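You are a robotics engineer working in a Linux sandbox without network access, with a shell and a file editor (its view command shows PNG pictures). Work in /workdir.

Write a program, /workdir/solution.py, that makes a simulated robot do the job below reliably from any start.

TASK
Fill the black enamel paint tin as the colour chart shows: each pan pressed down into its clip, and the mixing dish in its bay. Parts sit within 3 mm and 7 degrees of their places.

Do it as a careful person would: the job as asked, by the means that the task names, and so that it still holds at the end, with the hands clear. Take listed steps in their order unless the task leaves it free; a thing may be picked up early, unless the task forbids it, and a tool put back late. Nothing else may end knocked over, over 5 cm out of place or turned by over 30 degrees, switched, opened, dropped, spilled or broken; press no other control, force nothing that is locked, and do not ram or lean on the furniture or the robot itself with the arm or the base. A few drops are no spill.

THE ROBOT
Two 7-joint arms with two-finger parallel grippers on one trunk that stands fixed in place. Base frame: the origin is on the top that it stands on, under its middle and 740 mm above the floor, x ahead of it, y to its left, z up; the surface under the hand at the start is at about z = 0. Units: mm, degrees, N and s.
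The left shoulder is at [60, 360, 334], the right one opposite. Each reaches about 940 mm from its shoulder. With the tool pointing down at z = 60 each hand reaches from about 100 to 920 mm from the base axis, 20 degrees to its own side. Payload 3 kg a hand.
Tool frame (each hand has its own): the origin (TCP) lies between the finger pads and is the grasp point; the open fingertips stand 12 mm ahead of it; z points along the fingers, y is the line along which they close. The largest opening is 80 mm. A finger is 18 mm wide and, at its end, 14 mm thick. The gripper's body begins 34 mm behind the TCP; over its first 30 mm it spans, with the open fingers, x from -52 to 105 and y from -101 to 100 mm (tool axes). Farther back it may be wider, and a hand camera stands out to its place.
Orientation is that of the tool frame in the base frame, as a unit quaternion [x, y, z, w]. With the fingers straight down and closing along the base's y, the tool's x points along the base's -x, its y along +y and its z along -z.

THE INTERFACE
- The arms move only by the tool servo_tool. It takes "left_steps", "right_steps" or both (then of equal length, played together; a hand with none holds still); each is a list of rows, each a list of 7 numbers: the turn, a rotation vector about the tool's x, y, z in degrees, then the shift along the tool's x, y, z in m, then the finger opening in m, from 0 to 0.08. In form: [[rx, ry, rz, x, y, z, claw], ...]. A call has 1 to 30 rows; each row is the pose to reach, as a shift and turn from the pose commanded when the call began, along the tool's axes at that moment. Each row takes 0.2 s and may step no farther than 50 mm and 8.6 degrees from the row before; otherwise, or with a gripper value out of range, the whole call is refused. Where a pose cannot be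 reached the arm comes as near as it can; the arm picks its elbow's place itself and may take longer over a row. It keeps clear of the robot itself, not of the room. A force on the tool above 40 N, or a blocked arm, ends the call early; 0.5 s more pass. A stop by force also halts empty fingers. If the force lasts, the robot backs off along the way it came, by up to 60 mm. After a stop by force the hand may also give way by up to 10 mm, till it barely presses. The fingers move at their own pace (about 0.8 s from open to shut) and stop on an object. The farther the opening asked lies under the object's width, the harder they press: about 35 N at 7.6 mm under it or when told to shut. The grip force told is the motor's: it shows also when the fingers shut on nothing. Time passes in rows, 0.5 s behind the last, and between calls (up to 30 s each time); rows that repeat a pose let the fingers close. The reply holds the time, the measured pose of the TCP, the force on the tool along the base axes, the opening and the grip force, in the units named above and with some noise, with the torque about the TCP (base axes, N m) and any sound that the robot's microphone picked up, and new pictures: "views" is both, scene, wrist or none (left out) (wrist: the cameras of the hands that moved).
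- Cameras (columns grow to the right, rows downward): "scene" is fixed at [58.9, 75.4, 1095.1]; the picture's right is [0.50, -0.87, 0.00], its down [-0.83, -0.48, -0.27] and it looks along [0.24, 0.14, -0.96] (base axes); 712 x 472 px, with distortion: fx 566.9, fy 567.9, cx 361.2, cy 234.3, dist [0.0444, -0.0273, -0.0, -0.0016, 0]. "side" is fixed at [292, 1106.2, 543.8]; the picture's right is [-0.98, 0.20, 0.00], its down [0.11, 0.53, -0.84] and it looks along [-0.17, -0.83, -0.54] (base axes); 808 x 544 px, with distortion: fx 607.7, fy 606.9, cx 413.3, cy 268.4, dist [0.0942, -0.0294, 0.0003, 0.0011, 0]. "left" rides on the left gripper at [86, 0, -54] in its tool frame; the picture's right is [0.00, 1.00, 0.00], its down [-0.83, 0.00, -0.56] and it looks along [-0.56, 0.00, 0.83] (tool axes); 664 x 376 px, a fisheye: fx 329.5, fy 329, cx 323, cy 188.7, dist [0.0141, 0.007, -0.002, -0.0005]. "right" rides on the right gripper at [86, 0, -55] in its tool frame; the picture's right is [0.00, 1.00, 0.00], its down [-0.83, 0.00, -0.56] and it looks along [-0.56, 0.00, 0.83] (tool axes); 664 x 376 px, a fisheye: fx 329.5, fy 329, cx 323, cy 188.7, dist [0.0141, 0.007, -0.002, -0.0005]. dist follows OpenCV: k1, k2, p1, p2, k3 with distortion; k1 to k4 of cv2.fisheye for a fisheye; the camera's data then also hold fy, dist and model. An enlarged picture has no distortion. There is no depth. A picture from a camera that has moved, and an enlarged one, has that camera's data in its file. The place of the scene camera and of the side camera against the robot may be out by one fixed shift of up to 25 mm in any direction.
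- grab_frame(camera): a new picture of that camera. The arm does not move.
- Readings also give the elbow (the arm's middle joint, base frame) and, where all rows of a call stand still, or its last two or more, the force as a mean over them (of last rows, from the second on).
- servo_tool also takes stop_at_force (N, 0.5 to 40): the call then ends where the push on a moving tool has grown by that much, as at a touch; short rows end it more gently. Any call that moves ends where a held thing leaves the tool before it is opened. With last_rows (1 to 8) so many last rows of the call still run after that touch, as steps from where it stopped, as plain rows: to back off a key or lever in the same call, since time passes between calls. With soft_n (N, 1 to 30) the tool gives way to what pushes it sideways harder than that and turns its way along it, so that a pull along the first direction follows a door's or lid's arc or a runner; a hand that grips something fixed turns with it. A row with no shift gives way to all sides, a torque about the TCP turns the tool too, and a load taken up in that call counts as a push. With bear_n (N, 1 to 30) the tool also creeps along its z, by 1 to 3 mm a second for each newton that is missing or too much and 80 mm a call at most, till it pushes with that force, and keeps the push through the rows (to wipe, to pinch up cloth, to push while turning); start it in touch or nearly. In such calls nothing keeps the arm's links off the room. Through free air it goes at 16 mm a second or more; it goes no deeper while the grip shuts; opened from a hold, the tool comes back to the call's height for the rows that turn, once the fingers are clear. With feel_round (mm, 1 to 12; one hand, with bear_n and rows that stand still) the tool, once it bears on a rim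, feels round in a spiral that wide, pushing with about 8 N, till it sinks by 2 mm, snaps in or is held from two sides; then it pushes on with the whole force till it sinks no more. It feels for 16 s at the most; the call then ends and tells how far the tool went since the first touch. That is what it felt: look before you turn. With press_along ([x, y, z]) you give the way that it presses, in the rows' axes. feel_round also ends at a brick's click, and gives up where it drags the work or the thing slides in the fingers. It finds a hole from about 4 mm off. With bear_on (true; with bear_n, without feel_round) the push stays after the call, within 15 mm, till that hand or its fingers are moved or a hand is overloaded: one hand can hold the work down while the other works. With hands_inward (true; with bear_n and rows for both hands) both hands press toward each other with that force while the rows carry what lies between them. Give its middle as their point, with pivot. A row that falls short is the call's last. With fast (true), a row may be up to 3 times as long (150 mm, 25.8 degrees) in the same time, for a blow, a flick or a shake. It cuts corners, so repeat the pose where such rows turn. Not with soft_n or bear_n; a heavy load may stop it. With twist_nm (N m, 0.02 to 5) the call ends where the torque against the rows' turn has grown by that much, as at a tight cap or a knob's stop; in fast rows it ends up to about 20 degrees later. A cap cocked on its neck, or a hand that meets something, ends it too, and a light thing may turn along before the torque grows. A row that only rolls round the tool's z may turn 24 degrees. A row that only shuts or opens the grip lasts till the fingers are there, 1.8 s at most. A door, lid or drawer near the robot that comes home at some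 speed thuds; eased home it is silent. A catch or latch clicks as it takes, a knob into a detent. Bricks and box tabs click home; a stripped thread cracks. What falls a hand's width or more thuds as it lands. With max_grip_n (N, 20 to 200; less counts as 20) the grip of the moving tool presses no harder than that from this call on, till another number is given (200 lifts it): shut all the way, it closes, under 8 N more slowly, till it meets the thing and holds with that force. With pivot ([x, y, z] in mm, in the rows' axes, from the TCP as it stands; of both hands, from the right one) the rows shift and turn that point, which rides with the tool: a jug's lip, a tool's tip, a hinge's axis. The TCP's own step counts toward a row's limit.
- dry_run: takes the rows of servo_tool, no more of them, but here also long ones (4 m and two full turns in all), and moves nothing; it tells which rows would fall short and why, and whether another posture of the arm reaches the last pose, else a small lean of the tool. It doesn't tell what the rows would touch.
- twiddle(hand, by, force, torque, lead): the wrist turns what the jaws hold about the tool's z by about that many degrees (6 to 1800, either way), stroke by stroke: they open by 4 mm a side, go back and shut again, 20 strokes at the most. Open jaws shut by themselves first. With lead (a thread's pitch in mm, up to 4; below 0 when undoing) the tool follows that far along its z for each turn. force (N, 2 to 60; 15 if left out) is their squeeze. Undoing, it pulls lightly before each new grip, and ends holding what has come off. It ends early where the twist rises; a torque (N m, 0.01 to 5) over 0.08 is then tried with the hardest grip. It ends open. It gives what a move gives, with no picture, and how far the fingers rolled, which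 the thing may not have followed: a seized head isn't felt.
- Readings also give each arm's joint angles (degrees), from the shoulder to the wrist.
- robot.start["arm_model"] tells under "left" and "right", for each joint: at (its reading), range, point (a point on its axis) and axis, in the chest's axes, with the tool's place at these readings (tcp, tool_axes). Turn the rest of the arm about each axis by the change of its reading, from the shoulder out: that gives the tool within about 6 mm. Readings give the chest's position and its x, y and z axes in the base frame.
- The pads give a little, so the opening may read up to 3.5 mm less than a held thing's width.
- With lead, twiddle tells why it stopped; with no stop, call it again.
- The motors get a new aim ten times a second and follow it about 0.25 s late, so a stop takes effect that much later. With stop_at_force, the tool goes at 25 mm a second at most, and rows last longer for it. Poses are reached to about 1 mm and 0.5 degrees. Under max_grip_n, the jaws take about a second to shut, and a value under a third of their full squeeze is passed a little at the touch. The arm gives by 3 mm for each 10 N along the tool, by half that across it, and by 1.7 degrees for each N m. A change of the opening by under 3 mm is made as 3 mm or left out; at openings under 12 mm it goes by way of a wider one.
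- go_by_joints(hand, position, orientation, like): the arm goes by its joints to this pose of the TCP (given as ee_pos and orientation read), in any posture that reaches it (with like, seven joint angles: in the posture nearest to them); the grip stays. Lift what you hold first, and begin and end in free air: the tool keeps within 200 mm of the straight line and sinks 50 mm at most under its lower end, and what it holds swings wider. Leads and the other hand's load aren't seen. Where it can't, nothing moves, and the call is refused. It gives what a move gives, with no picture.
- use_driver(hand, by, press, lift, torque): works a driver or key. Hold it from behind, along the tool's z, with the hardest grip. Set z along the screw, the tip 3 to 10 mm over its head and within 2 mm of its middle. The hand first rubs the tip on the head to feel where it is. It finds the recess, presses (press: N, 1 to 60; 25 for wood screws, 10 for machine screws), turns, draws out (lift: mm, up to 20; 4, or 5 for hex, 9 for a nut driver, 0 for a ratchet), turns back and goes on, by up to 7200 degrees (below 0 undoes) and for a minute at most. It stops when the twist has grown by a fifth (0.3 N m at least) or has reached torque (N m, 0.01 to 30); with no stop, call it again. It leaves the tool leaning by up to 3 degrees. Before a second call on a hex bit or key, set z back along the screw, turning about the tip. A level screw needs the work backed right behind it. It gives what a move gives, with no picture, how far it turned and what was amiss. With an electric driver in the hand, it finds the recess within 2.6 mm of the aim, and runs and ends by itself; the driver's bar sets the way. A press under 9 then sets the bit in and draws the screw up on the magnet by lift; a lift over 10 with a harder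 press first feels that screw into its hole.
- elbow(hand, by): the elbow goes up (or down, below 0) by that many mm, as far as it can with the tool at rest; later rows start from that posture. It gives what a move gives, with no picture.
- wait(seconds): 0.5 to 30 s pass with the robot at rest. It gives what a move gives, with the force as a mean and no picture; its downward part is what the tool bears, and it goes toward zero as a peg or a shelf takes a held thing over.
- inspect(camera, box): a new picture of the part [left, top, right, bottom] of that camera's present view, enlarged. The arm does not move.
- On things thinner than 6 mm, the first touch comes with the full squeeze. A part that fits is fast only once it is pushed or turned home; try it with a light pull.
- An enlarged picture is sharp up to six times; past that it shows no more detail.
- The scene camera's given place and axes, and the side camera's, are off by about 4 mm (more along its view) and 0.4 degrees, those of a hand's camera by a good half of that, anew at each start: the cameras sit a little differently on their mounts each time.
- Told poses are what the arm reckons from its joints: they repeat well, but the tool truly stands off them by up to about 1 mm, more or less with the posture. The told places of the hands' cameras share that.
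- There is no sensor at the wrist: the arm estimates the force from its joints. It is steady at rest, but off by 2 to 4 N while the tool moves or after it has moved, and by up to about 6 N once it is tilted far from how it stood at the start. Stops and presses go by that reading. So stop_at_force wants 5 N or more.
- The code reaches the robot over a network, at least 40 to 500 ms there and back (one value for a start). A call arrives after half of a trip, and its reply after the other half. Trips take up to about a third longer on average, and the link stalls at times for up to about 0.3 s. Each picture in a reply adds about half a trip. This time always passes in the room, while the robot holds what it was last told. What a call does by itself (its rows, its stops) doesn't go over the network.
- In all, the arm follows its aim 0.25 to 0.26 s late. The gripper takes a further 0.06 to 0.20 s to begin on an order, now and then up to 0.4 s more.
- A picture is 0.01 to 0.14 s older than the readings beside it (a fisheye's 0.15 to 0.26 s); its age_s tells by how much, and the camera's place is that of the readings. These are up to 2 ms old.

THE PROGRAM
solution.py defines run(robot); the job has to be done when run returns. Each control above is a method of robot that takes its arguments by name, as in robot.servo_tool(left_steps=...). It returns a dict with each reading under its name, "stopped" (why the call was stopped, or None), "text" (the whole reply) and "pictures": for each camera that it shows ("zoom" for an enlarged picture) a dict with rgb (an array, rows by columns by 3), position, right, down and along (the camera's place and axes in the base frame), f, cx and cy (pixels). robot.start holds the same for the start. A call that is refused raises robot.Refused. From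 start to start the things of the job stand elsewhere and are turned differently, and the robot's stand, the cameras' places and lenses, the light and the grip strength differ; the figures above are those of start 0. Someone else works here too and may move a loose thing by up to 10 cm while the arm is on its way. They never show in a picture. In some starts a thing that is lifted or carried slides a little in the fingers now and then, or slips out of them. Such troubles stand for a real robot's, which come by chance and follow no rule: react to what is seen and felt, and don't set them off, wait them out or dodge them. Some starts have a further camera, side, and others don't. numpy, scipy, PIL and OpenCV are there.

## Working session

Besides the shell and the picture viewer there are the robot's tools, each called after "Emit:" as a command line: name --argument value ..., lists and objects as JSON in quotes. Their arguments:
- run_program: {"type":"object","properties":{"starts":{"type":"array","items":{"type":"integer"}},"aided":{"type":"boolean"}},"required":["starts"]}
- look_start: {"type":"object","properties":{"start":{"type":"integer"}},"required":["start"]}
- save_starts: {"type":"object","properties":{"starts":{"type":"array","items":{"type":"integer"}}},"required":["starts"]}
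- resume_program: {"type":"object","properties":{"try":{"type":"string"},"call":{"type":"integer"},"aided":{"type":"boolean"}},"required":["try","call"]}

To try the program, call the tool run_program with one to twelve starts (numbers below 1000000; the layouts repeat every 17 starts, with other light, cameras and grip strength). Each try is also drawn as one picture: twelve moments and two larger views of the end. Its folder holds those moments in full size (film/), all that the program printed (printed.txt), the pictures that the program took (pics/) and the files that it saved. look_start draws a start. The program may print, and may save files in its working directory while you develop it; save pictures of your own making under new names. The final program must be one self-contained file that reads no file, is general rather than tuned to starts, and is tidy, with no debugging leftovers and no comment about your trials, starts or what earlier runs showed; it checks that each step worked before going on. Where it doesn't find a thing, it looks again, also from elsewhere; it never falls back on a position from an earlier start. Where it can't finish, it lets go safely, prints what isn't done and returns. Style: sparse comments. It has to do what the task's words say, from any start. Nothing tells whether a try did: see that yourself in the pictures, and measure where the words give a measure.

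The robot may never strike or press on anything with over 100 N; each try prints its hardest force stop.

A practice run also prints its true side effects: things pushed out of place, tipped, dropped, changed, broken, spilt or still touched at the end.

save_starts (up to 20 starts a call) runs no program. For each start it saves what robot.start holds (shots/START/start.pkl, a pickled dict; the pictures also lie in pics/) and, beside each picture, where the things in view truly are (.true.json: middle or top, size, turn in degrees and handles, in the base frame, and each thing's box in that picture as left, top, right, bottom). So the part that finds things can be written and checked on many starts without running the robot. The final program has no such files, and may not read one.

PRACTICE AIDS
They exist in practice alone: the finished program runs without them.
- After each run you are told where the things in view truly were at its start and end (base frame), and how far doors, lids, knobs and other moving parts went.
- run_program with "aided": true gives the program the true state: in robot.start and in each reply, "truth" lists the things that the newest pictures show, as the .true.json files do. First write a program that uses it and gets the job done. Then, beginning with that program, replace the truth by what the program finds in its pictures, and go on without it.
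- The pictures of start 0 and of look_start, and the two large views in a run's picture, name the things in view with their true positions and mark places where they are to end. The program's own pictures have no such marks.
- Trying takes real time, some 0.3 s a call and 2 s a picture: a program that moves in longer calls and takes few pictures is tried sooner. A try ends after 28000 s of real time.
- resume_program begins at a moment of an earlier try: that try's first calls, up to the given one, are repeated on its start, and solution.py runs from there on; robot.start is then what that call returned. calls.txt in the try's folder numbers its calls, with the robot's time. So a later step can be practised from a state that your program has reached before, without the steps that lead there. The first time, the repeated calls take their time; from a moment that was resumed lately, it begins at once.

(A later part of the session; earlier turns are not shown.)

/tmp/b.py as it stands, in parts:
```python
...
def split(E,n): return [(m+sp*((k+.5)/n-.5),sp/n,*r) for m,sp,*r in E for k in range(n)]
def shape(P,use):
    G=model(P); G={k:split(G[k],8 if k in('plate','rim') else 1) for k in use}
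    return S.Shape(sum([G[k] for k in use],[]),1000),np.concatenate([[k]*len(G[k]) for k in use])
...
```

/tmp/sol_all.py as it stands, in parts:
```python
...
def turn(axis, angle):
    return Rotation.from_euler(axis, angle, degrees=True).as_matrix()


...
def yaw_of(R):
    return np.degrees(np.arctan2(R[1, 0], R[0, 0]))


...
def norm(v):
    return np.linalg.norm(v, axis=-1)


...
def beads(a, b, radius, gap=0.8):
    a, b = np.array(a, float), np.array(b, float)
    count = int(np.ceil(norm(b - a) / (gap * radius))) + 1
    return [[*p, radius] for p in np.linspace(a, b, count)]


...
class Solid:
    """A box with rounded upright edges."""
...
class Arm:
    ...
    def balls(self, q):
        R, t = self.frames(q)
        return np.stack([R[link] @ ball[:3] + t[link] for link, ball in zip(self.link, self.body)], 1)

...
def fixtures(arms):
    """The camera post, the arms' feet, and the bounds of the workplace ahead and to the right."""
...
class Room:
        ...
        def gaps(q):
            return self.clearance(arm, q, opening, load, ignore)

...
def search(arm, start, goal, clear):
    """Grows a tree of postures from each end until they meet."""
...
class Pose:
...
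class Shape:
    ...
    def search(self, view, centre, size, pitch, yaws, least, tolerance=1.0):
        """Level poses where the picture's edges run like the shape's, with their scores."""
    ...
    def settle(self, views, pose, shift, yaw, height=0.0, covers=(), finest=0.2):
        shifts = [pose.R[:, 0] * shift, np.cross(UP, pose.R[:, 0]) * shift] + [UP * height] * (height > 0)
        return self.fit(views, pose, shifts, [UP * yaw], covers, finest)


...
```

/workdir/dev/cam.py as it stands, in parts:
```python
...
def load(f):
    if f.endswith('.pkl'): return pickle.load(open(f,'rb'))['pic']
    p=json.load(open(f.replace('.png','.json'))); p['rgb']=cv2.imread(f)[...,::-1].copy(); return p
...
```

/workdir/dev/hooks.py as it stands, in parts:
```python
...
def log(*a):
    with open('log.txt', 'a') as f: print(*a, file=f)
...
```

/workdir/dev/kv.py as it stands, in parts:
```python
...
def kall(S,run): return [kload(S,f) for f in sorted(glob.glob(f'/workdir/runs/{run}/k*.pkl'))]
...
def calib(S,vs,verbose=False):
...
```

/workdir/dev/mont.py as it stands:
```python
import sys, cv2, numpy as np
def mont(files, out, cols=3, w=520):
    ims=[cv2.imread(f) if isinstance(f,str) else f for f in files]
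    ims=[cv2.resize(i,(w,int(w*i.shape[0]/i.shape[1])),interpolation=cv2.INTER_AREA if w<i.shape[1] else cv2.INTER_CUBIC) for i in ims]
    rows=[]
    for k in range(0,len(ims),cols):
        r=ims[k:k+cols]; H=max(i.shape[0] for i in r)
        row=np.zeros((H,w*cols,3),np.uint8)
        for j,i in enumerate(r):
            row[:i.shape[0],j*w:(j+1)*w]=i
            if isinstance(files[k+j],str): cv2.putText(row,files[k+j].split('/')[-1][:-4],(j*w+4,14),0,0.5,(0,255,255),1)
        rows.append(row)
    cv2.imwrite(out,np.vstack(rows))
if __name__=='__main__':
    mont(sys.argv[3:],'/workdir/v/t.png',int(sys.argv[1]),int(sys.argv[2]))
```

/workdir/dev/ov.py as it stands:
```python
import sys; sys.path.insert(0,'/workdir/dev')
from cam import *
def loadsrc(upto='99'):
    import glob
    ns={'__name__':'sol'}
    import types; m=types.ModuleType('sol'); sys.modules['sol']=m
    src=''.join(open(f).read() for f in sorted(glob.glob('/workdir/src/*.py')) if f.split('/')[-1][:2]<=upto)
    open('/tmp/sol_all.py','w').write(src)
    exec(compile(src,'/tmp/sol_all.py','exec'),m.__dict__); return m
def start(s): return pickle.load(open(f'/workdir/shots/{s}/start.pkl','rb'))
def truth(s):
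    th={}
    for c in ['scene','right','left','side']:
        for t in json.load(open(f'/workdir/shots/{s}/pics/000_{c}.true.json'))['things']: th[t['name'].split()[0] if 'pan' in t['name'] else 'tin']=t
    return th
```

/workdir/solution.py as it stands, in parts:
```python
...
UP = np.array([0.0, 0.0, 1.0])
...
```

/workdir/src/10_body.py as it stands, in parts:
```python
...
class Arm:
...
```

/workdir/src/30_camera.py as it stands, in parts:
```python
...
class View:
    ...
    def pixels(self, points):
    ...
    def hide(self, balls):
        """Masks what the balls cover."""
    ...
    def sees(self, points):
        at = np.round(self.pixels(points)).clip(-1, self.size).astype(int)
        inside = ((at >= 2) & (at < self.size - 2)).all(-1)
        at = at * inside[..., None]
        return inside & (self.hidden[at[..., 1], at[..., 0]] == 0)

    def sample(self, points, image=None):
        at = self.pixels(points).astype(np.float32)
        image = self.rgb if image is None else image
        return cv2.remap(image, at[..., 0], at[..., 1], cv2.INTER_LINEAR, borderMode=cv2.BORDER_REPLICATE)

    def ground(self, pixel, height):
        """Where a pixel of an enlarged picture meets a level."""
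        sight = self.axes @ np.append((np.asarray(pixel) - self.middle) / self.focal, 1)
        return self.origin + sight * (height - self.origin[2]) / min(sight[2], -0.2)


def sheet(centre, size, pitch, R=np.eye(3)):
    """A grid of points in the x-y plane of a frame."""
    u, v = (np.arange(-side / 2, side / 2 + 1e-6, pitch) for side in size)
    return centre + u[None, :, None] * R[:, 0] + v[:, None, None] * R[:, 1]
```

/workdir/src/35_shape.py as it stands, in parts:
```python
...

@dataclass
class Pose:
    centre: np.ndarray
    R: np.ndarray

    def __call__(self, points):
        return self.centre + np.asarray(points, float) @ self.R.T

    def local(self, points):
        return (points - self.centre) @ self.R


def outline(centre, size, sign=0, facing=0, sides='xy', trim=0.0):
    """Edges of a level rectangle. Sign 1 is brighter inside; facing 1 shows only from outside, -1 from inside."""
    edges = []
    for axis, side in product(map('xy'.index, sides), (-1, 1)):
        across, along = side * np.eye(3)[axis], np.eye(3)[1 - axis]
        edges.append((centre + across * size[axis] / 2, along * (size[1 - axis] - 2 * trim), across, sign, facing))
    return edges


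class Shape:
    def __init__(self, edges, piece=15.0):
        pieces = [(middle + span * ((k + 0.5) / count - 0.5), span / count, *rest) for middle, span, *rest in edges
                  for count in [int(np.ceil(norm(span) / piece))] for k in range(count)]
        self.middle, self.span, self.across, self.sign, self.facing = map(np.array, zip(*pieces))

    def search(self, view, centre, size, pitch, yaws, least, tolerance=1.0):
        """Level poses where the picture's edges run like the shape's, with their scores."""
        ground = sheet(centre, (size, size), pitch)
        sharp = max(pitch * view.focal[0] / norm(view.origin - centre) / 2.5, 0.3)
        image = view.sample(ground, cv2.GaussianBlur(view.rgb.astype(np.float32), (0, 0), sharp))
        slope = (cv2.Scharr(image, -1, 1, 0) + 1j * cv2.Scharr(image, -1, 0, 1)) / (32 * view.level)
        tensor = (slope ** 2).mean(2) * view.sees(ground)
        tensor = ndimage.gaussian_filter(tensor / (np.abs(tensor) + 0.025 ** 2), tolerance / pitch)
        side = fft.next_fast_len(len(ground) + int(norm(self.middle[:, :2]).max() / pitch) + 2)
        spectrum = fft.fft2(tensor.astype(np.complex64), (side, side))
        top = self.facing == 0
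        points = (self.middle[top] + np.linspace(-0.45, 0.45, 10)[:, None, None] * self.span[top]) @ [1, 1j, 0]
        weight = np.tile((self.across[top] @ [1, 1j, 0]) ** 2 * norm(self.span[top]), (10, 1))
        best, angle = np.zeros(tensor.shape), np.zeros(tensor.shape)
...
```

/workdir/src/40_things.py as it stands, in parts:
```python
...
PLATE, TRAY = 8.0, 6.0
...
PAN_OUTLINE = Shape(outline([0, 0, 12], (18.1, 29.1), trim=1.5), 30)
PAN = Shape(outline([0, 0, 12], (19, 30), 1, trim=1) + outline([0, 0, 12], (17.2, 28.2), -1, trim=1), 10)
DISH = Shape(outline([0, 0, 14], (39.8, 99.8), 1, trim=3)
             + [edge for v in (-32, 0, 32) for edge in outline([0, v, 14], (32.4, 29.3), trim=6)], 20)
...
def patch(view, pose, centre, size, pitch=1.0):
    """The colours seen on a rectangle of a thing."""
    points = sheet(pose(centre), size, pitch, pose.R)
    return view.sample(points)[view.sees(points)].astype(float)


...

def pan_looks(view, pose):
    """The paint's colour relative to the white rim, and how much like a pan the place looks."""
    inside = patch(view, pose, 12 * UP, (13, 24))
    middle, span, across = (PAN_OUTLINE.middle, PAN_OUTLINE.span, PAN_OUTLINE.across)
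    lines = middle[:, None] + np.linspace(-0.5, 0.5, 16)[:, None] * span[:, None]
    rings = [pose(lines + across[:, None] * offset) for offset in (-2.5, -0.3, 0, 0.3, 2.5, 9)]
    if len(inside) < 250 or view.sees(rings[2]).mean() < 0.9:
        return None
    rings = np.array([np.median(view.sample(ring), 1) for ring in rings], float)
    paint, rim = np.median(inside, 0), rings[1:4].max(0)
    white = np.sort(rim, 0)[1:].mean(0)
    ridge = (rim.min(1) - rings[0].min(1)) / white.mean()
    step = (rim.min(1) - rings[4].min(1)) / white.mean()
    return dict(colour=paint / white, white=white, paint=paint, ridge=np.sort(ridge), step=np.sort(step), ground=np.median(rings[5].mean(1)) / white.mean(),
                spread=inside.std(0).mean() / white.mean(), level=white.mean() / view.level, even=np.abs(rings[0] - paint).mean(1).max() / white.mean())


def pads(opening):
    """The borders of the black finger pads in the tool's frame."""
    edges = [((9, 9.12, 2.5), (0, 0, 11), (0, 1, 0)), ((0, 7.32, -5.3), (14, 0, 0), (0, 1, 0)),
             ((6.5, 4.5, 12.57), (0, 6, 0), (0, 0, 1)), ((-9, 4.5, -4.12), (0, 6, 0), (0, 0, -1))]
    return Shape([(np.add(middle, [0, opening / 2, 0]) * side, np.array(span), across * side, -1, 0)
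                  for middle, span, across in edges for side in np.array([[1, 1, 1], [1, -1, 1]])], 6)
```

```bash
cd /workdir && cat > /tmp/c.py <<'E'
import pickle,numpy as np,cv2
np.set_printoptions(suppress=True,linewidth=200,precision=2)
R=pickle.load(open('/tmp/cands.pkl','rb'))
F=[r for r in R if not r['name'] and r['spread']<.06 and r['even']<.08]
F.sort(key=lambda r:-r['step'][0]-r['step'][1])
ims=[]
for r in F[:48]:
    im=cv2.resize(r['crop'][...,::-1],(148,148)); im=np.pad(im,((0,42),(0,4),(0,0)))
    for j,t in enumerate([f"s{r['s']} sc{r['sc']:.2f} m{r['met']:.2f}",f"st{r['step'][0]:.2f} {r['step'][1]:.2f} r{r['ridge'][0]:.2f}",f"l{r['level']:.2f} g{r['ground']:.2f} c{r['colour'].mean():.2f}"]): cv2.putText(im,t,(0,160+13*j),0,.4,(0,255,255))
    ims.append(im)
cv2.imwrite('v/t.png',np.vstack([np.hstack(ims[k:k+12]) for k in range(0,48,12)]))
names='lemon orange scarlet rose violet cobalt sky teal lime forest ochre sienna maroon grey black'.split()
C=np.mean([o[2] for o in pickle.load(open('/tmp/charts.pkl','rb')).values()],0)
for n,c in zip(names,C):
    X=np.array([r['colour'] for r in R if r['name']==n]); print(n.ljust(8),c,X.mean(0),X.std(0),X.min(0),X.max(0))
E
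python3 /tmp/c.py
```

```text
lemon    [1.04 1.   0.18] [0.89 0.85 0.22] [0.03 0.03 0.03] [0.84 0.8  0.17] [0.94 0.9  0.26]
orange   [1.06 0.61 0.17] [0.88 0.53 0.2 ] [0.04 0.03 0.03] [0.83 0.5  0.13] [0.94 0.59 0.25]
scarlet  [0.95 0.2  0.21] [0.77 0.22 0.22] [0.05 0.03 0.04] [0.68 0.17 0.17] [0.84 0.29 0.29]
rose     [1.05 0.53 0.8 ] [0.87 0.48 0.66] [0.05 0.03 0.03] [0.8  0.42 0.59] [0.94 0.53 0.72]
violet   [0.46 0.26 0.76] [0.4  0.25 0.57] [0.03 0.03 0.04] [0.35 0.2  0.51] [0.45 0.3  0.66]
cobalt   [0.2  0.3  0.85] [0.22 0.29 0.65] [0.04 0.03 0.05] [0.18 0.24 0.59] [0.3  0.35 0.73]
sky      [0.5  0.8  1.08] [0.45 0.67 0.83] [0.04 0.04 0.05] [0.41 0.62 0.77] [0.52 0.75 0.92]
teal     [0.16 0.72 0.73] [0.2  0.6  0.59] [0.02 0.04 0.04] [0.17 0.53 0.52] [0.23 0.67 0.66]
lime     [0.58 0.87 0.19] [0.53 0.76 0.22] [0.04 0.04 0.03] [0.49 0.7  0.16] [0.62 0.83 0.28]
forest   [0.2  0.39 0.24] [0.22 0.34 0.24] [0.04 0.03 0.03] [0.14 0.29 0.17] [0.28 0.39 0.29]
ochre    [0.86 0.68 0.36] [0.76 0.61 0.35] [0.04 0.04 0.03] [0.67 0.53 0.3 ] [0.82 0.68 0.4 ]
sienna   [0.56 0.3  0.21] [0.5  0.3  0.23] [0.03 0.02 0.03] [0.44 0.25 0.18] [0.54 0.33 0.27]
maroon   [0.43 0.19 0.26] [0.37 0.2  0.25] [0.03 0.03 0.03] [0.3  0.12 0.18] [0.43 0.26 0.3 ]
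grey     [0.57 0.6  0.65] [0.51 0.52 0.54] [0.03 0.03 0.04] [0.45 0.46 0.47] [0.58 0.59 0.61]
black    [0.2  0.2  0.21] [0.21 0.21 0.21] [0.03 0.03 0.03] [0.15 0.14 0.14] [0.29 0.29 0.3 ]
```

View /workdir/v/t.png

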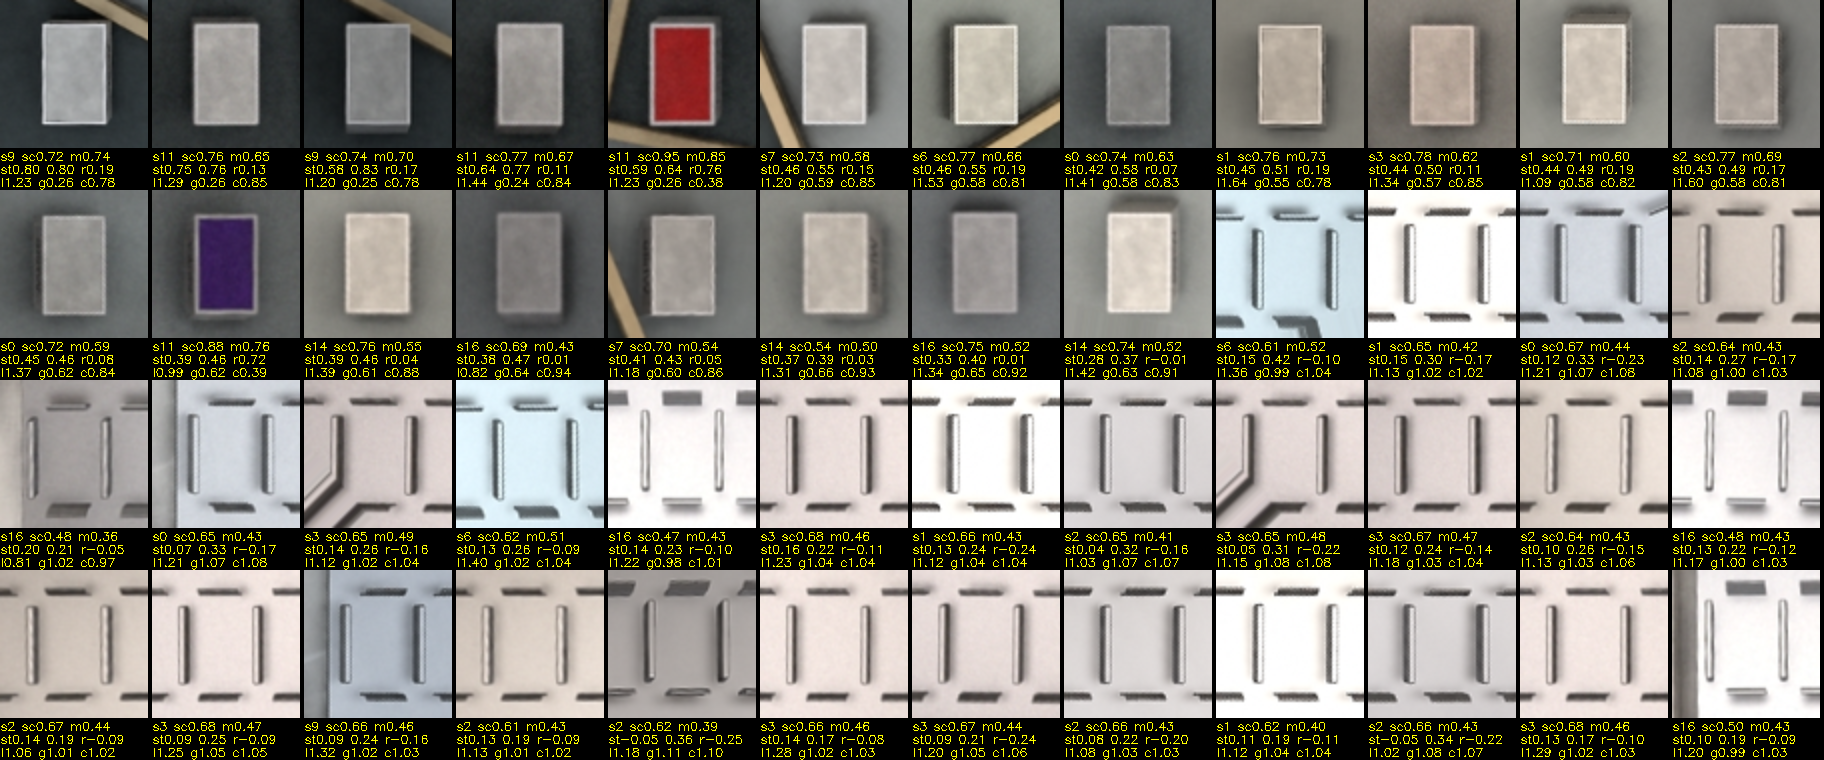

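```bash
cd /workdir && python3 - <<'E'
s=open('src/40_things.py').read()
a=s.index("def pan_looks"); b=s.index("def pads")
s=s[:a]+'''@dataclass
class Sighting:
    pose: Pose
    colour: np.ndarray = None
    on_tray: bool = False


def read_pan(view, pose):
    """A sighting with the paint's colour relative to the white rim, if a pan lies there paint up."""
    inside = patch(view, pose, 12 * UP, (13, 24))
    sides = PAN_OUTLINE.middle[:, None] + np.linspace(-0.5, 0.5, 16)[:, None] * PAN_OUTLINE.span[:, None]
    rings = [pose(sides + PAN_OUTLINE.across[:, None] * offset) for offset in (-2.5, -0.3, 0, 0.3, 2.5, 9)]
    if len(inside) < 250 or view.sees(rings[2]).mean() < 0.9:
        return None
    rings = np.array([np.median(view.sample(ring), 1) for ring in rings], float)
    white = np.sort(rings[1:4].max(0), 0)[1:].mean(0) + 1
    rings, inside = rings / white, inside / white
    paint, rim, ground = np.median(inside, 0), rings[1:4].max(0).min(1), np.median(rings[5].mean(1))
    even = inside.std(0).mean() < 0.06 and np.abs(rings[0] - paint).mean(1).max() < 0.08
    coloured = (rim - rings[0].min(1)).min() > 0.2
    pale = (rim - rings[4].min(1)).min() > 0.15 and ground < 0.8 and paint.min() > 0.6
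    return Sighting(pose, paint, ground < 0.4) if even and (coloured or pale) else None


def find_pans(view, centre, size):
    found = []
    for _, pose in PAN_OUTLINE.search(view, centre * [1, 1, 0] + 15 * UP, size, 0.9, range(0, 180, 6), 0.42)[:40]:
        pose, _ = PAN.settle([view], Pose(pose.centre + 3 * UP, pose.R), 2.5, 6, finest=0.4)
        if seen := read_pan(view, pose):
            pose.centre = view.slide(pose(12 * UP), 12 + TRAY * seen.on_tray) - 12 * UP
            found.append(seen)
    return found


def find_dish(view, centre, size):
    """The best fit of the dish and its score."""
    best = (0, None)
    for _, pose in DISH.search(view, centre * [1, 1, 0] + 18 * UP, size, 1.5, range(0, 180, 3), 0.35, 1.5)[:4]:
        pose, met = DISH.settle([view], Pose(pose.centre + 4 * UP, pose.R), 3, 3, 5, finest=0.4)
        body = np.concatenate([patch(view, pose, [u, 0, 14], (1, 90)) for u in (-18, 18)])
        if len(met) == len(DISH.sign) and np.median(body) > 0.7 * view.level:
            best = max(best, (np.sort(met)[:-6].mean(), pose), key=lambda found: found[0])
    return best


def colour_gaps(paints, swatches):
    """How unlike each paint is to each swatch of the chart; brightness counts less than hue."""
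    gap = np.array(paints)[:, None] - (0.075 + 0.75 * swatches)
    return norm(gap - 0.55 * gap.mean(2, keepdims=True))


'''+s[b:]
open('src/40_things.py','w').write(s)
s=open('src/30_camera.py').read()
a=s.index("    def ground("); b=s.index("def sheet")
s=s[:a]+'''    def slide(self, point, height):
        """Where the line of sight to a point meets a level."""
        return self.origin + (point - self.origin) * (height - self.origin[2]) / (point[2] - self.origin[2])


'''+s[b:]
open('src/30_camera.py','w').write(s)
E
cat > src/45_clutter.py <<'E'
class Clutter:
    """A height map of all else on the bench: what pictures have not shown to be free, and the trays' rims."""
    CELL, RIM = 2.0, 10.5
    LEVELS = np.arange(36, 300, 8.0)

    def __init__(self):
        self.fine = sheet(np.array([300, 200, 0.0]), (800, 1640), self.CELL)
        self.coarse = self.fine[::2, ::2]
        self.rims = np.zeros(self.fine.shape[:2], bool)
        self.rim_view = np.zeros(self.rims.shape)
        self.voxels = self.coarse + self.LEVELS[:, None, None, None] * UP
        self.voxels = self.voxels[self.voxels[..., 2] < np.where(self.voxels[..., 0] > 500, 290, 160)]
        self.plain, self.edged = np.zeros((2, len(self.voxels)), int)
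        self.update()

    def carve(self, view):
        """Things show by their edges, so a place seen against something plain is free."""
        image = cv2.GaussianBlur(view.rgb.astype(np.float32), (0, 0), 1.3)
        slope = np.sqrt((cv2.Scharr(image, -1, 1, 0) ** 2 + cv2.Scharr(image, -1, 0, 1) ** 2).mean(2)) / 32
        edge = cv2.dilate((slope > 0.016 * view.level).astype(np.uint8), disc(3))
        sight = self.voxels - view.origin
        index = np.flatnonzero(norm(sight[:, :2]) < -1.2 * sight[:, 2])
        index = index[view.sees(self.voxels[index])]
        column, row = np.round(view.pixels(self.voxels[index])).astype(int).T
        self.edged[index] += edge[row, column]
        self.plain[index] += 1 - edge[row, column]
        self.keep(self.plain < 3)

    def keep(self, which):
        self.voxels, self.plain, self.edged = self.voxels[which], self.plain[which], self.edged[which]

    def explain(self, solid, margin):
        """Frees the air over a known thing."""
        self.keep(solid.distance(self.voxels * [1, 1, 0] + solid.centre[2] * UP) > margin)

    def add_rims(self, view):
        """Rims are narrow strips of wood colour."""
        ground = self.fine + (self.RIM - 1) * UP
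        sight = view.origin - ground
        quality = view.sees(ground) * (sight[..., 2] / norm(sight)) ** 2 / norm(sight)
        colour = view.sample(ground, cv2.GaussianBlur(view.rgb, (0, 0), 1)).astype(np.float32) + 12
        warmth = np.log(colour[..., 0] / colour[..., 2])
        strip = cv2.morphologyEx(warmth, cv2.MORPH_TOPHAT, disc(3)) > 0.2
        strip &= warmth > np.log(np.median((view.rgb[..., 0] + 12.0) / (view.rgb[..., 2] + 12.0))) + 0.2
        pieces, count = ndimage.label(strip & (quality > 0), np.ones((3, 3)))
        better = quality > 0.9 * self.rim_view
        self.rims[better] = ((np.bincount(pieces.ravel()) > 22)[pieces] & strip & (quality > 0))[better]
        self.rim_view = np.maximum(self.rim_view, quality)

    def update(self):
        taken = self.voxels[(self.plain == 0) | (self.edged >= 3 * self.plain)]
        self.tops = np.zeros(self.rims.shape)
        np.maximum.at(self.tops, self.cells(taken), taken[:, 2] + 4)
        self.tops = cv2.dilate(self.tops, disc(1))
        self.heights = np.array([self.RIM, 48, 64, 80, 96, 112, 136, 164, 200, 240, 296])
        layers = [self.rims] + [self.tops > below for below in self.heights[:-1]]
        self.gaps = np.stack([cv2.distanceTransform(1 - np.uint8(layer), cv2.DIST_L2, 5) for layer in layers], -1)
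        self.gaps = np.minimum(self.gaps, 500) * self.CELL - self.CELL / 2

    def cells(self, points):
        at = np.round((points[..., :2] - self.fine[0, 0, :2]) / self.CELL).astype(int)
        return at[..., 1].clip(0, self.rims.shape[0] - 1), at[..., 0].clip(0, self.rims.shape[1] - 1)

    def distance(self, points):
        flat, above = self.gaps[self.cells(points)], points[..., 2:] - self.heights
        return (np.hypot(flat.clip(0), above.clip(0)) + np.maximum(flat, above).clip(max=0)).min(-1)


def disc(radius):
    return cv2.getStructuringElement(cv2.MORPH_ELLIPSE, (2 * radius + 1,) * 2)


E
cat > /tmp/a.py <<'E'
import sys,time; sys.path.insert(0,'dev')
from kv import *
from multiprocessing import Pool
cv2.setNumThreads(1)
np.set_printoptions(suppress=True,linewidth=200)
S=loadsrc('45'); charts=pickle.load(open('/tmp/charts.pkl','rb'))
def job(s):
    vs=kall(S,f'009_start{s}'); th=truth(s); calib(S,vs); st=start(s); t=time.time()
    arms={h:S.Arm(h,st['arm_model'][h],np.array(st['chest position'])) for h in ('left','right')}
    C=S.Clutter(); ds=[]
    for v in vs:
        for h,a in arms.items(): v.hide(np.c_[a.balls(v.d['joints'][h][None])[0],a.body[:,3]+4])
        v.hide(np.array([[*a.foot[:2],z,70] for a in arms.values() for z in (40,100)]+S.beads((0,0,30),(0,0,90),52)+S.beads((-10,0,130),(-90,0,550),30)+[[45,0,96,32]]))
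        if v.fisheye is not None: C.carve(v)
        else:
            C.add_rims(v); c=v.slide(v.origin+v.axes[:,2],10); sc,p=S.find_dish(v,c,420)
            if p: ds.append((round(float(sc),2),p.centre.round().tolist()))
    t1=time.time()
    tin=S.Pose(np.array(th['tin']['centre'])*1.,S.turn('z',th['tin']['yaw'])); C.explain(S.Solid(tin([0,63,0]),(264,250,21),tin.R),25)
    ch=S.Pose(*charts[s][:2]); R=S.turn('z',S.yaw_of(ch.R)); C.explain(S.Solid(ch.centre+R@[0,150,0],(420,300,10),R),25)
    for n,t_ in th.items():
        if n!='tin': C.explain(S.Solid(t_['centre'],(19,30,12),S.turn('z',t_['yaw'])),12)
    for f in S.fixtures(arms.values()):
        if f.half.max()<200: C.explain(f,15)
    C.update(); print(s,round(t1-t,1),round(time.time()-t1,1),len(C.voxels),sorted(ds)[::-1][:3])
    im=cv2.applyColorMap(np.clip(C.tops*255/200,0,255).astype(np.uint8),cv2.COLORMAP_TURBO); im[C.tops==0]=0; im[C.rims]=255
    for n,t_ in th.items(): i,j=C.cells(np.array(t_['centre'])); cv2.circle(im,(int(j),int(i)),5,(255,0,255),1)
    return np.ascontiguousarray(im.transpose(1,0,2)[::-1,::-1])
with Pool(2) as P: R=P.map(job,(0,1,2,3,6,7,9,11,14,16))
mont(R[:9],'v/t.png',3,620)
E
OMP_NUM_THREADS=1 python3 /tmp/a.py
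```

```text
(no output)
```

```bash
cd /workdir; wc -l src/*.py dev/*.py; cat /tmp/a.py
```

```text
   34 src/00_head.py
  150 src/10_body.py
  120 src/20_room.py
   57 src/30_camera.py
  105 src/35_shape.py
  124 src/40_things.py
   72 src/45_clutter.py
  115 src/60_hand.py
   39 dev/base.py
   57 dev/cam.py
   24 dev/fake.py
   42 dev/feas.py
   10 dev/hooks.py
   30 dev/kin.py
   30 dev/kv.py
   15 dev/mont.py
   15 dev/ov.py
   26 dev/refu.py
   25 dev/sect.py
   30 dev/survey_main.py
 1120 total
import sys,time; sys.path.insert(0,'dev')
from kv import *
from multiprocessing import Pool
cv2.setNumThreads(1)
np.set_printoptions(suppress=True,linewidth=200)
S=loadsrc('45'); charts=pickle.load(open('/tmp/charts.pkl','rb'))
def job(s):
    vs=kall(S,f'009_start{s}'); th=truth(s); calib(S,vs); st=start(s); t=time.time()
    arms={h:S.Arm(h,st['arm_model'][h],np.array(st['chest position'])) for h in ('left','right')}
    C=S.Clutter(); ds=[]
    for v in vs:
        for h,a in arms.items(): v.hide(np.c_[a.balls(v.d['joints'][h][None])[0],a.body[:,3]+4])
        v.hide(np.array([[*a.foot[:2],z,70] for a in arms.values() for z in (40,100)]+S.beads((0,0,30),(0,0,90),52)+S.beads((-10,0,130),(-90,0,550),30)+[[45,0,96,32]]))
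        if v.fisheye is not None: C.carve(v)
        else:
            C.add_rims(v); c=v.slide(v.origin+v.axes[:,2],10); sc,p=S.find_dish(v,c,420)
            if p: ds.append((round(float(sc),2),p.centre.round().tolist()))
    t1=time.time()
    tin=S.Pose(np.array(th['tin']['centre'])*1.,S.turn('z',th['tin']['yaw'])); C.explain(S.Solid(tin([0,63,0]),(264,250,21),tin.R),25)
    ch=S.Pose(*charts[s][:2]); R=S.turn('z',S.yaw_of(ch.R)); C.explain(S.Solid(ch.centre+R@[0,150,0],(420,300,10),R),25)
    for n,t_ in th.items():
        if n!='tin': C.explain(S.Solid(t_['centre'],(19,30,12),S.turn('z',t_['yaw'])),12)
    for f in S.fixtures(arms.values()):
        if f.half.max()<200: C.explain(f,15)
    C.update(); print(s,round(t1-t,1),round(time.time()-t1,1),len(C.voxels),sorted(ds)[::-1][:3])
    im=cv2.applyColorMap(np.clip(C.tops*255/200,0,255).astype(np.uint8),cv2.COLORMAP_TURBO); im[C.tops==0]=0; im[C.rims]=255
    for n,t_ in th.items(): i,j=C.cells(np.array(t_['centre'])); cv2.circle(im,(int(j),int(i)),5,(255,0,255),1)
    return np.ascontiguousarray(im.transpose(1,0,2)[::-1,::-1])
with Pool(2) as P: R=P.map(job,(0,1,2,3,6,7,9,11,14,16))
mont(R[:9],'v/t.png',3,620)
```

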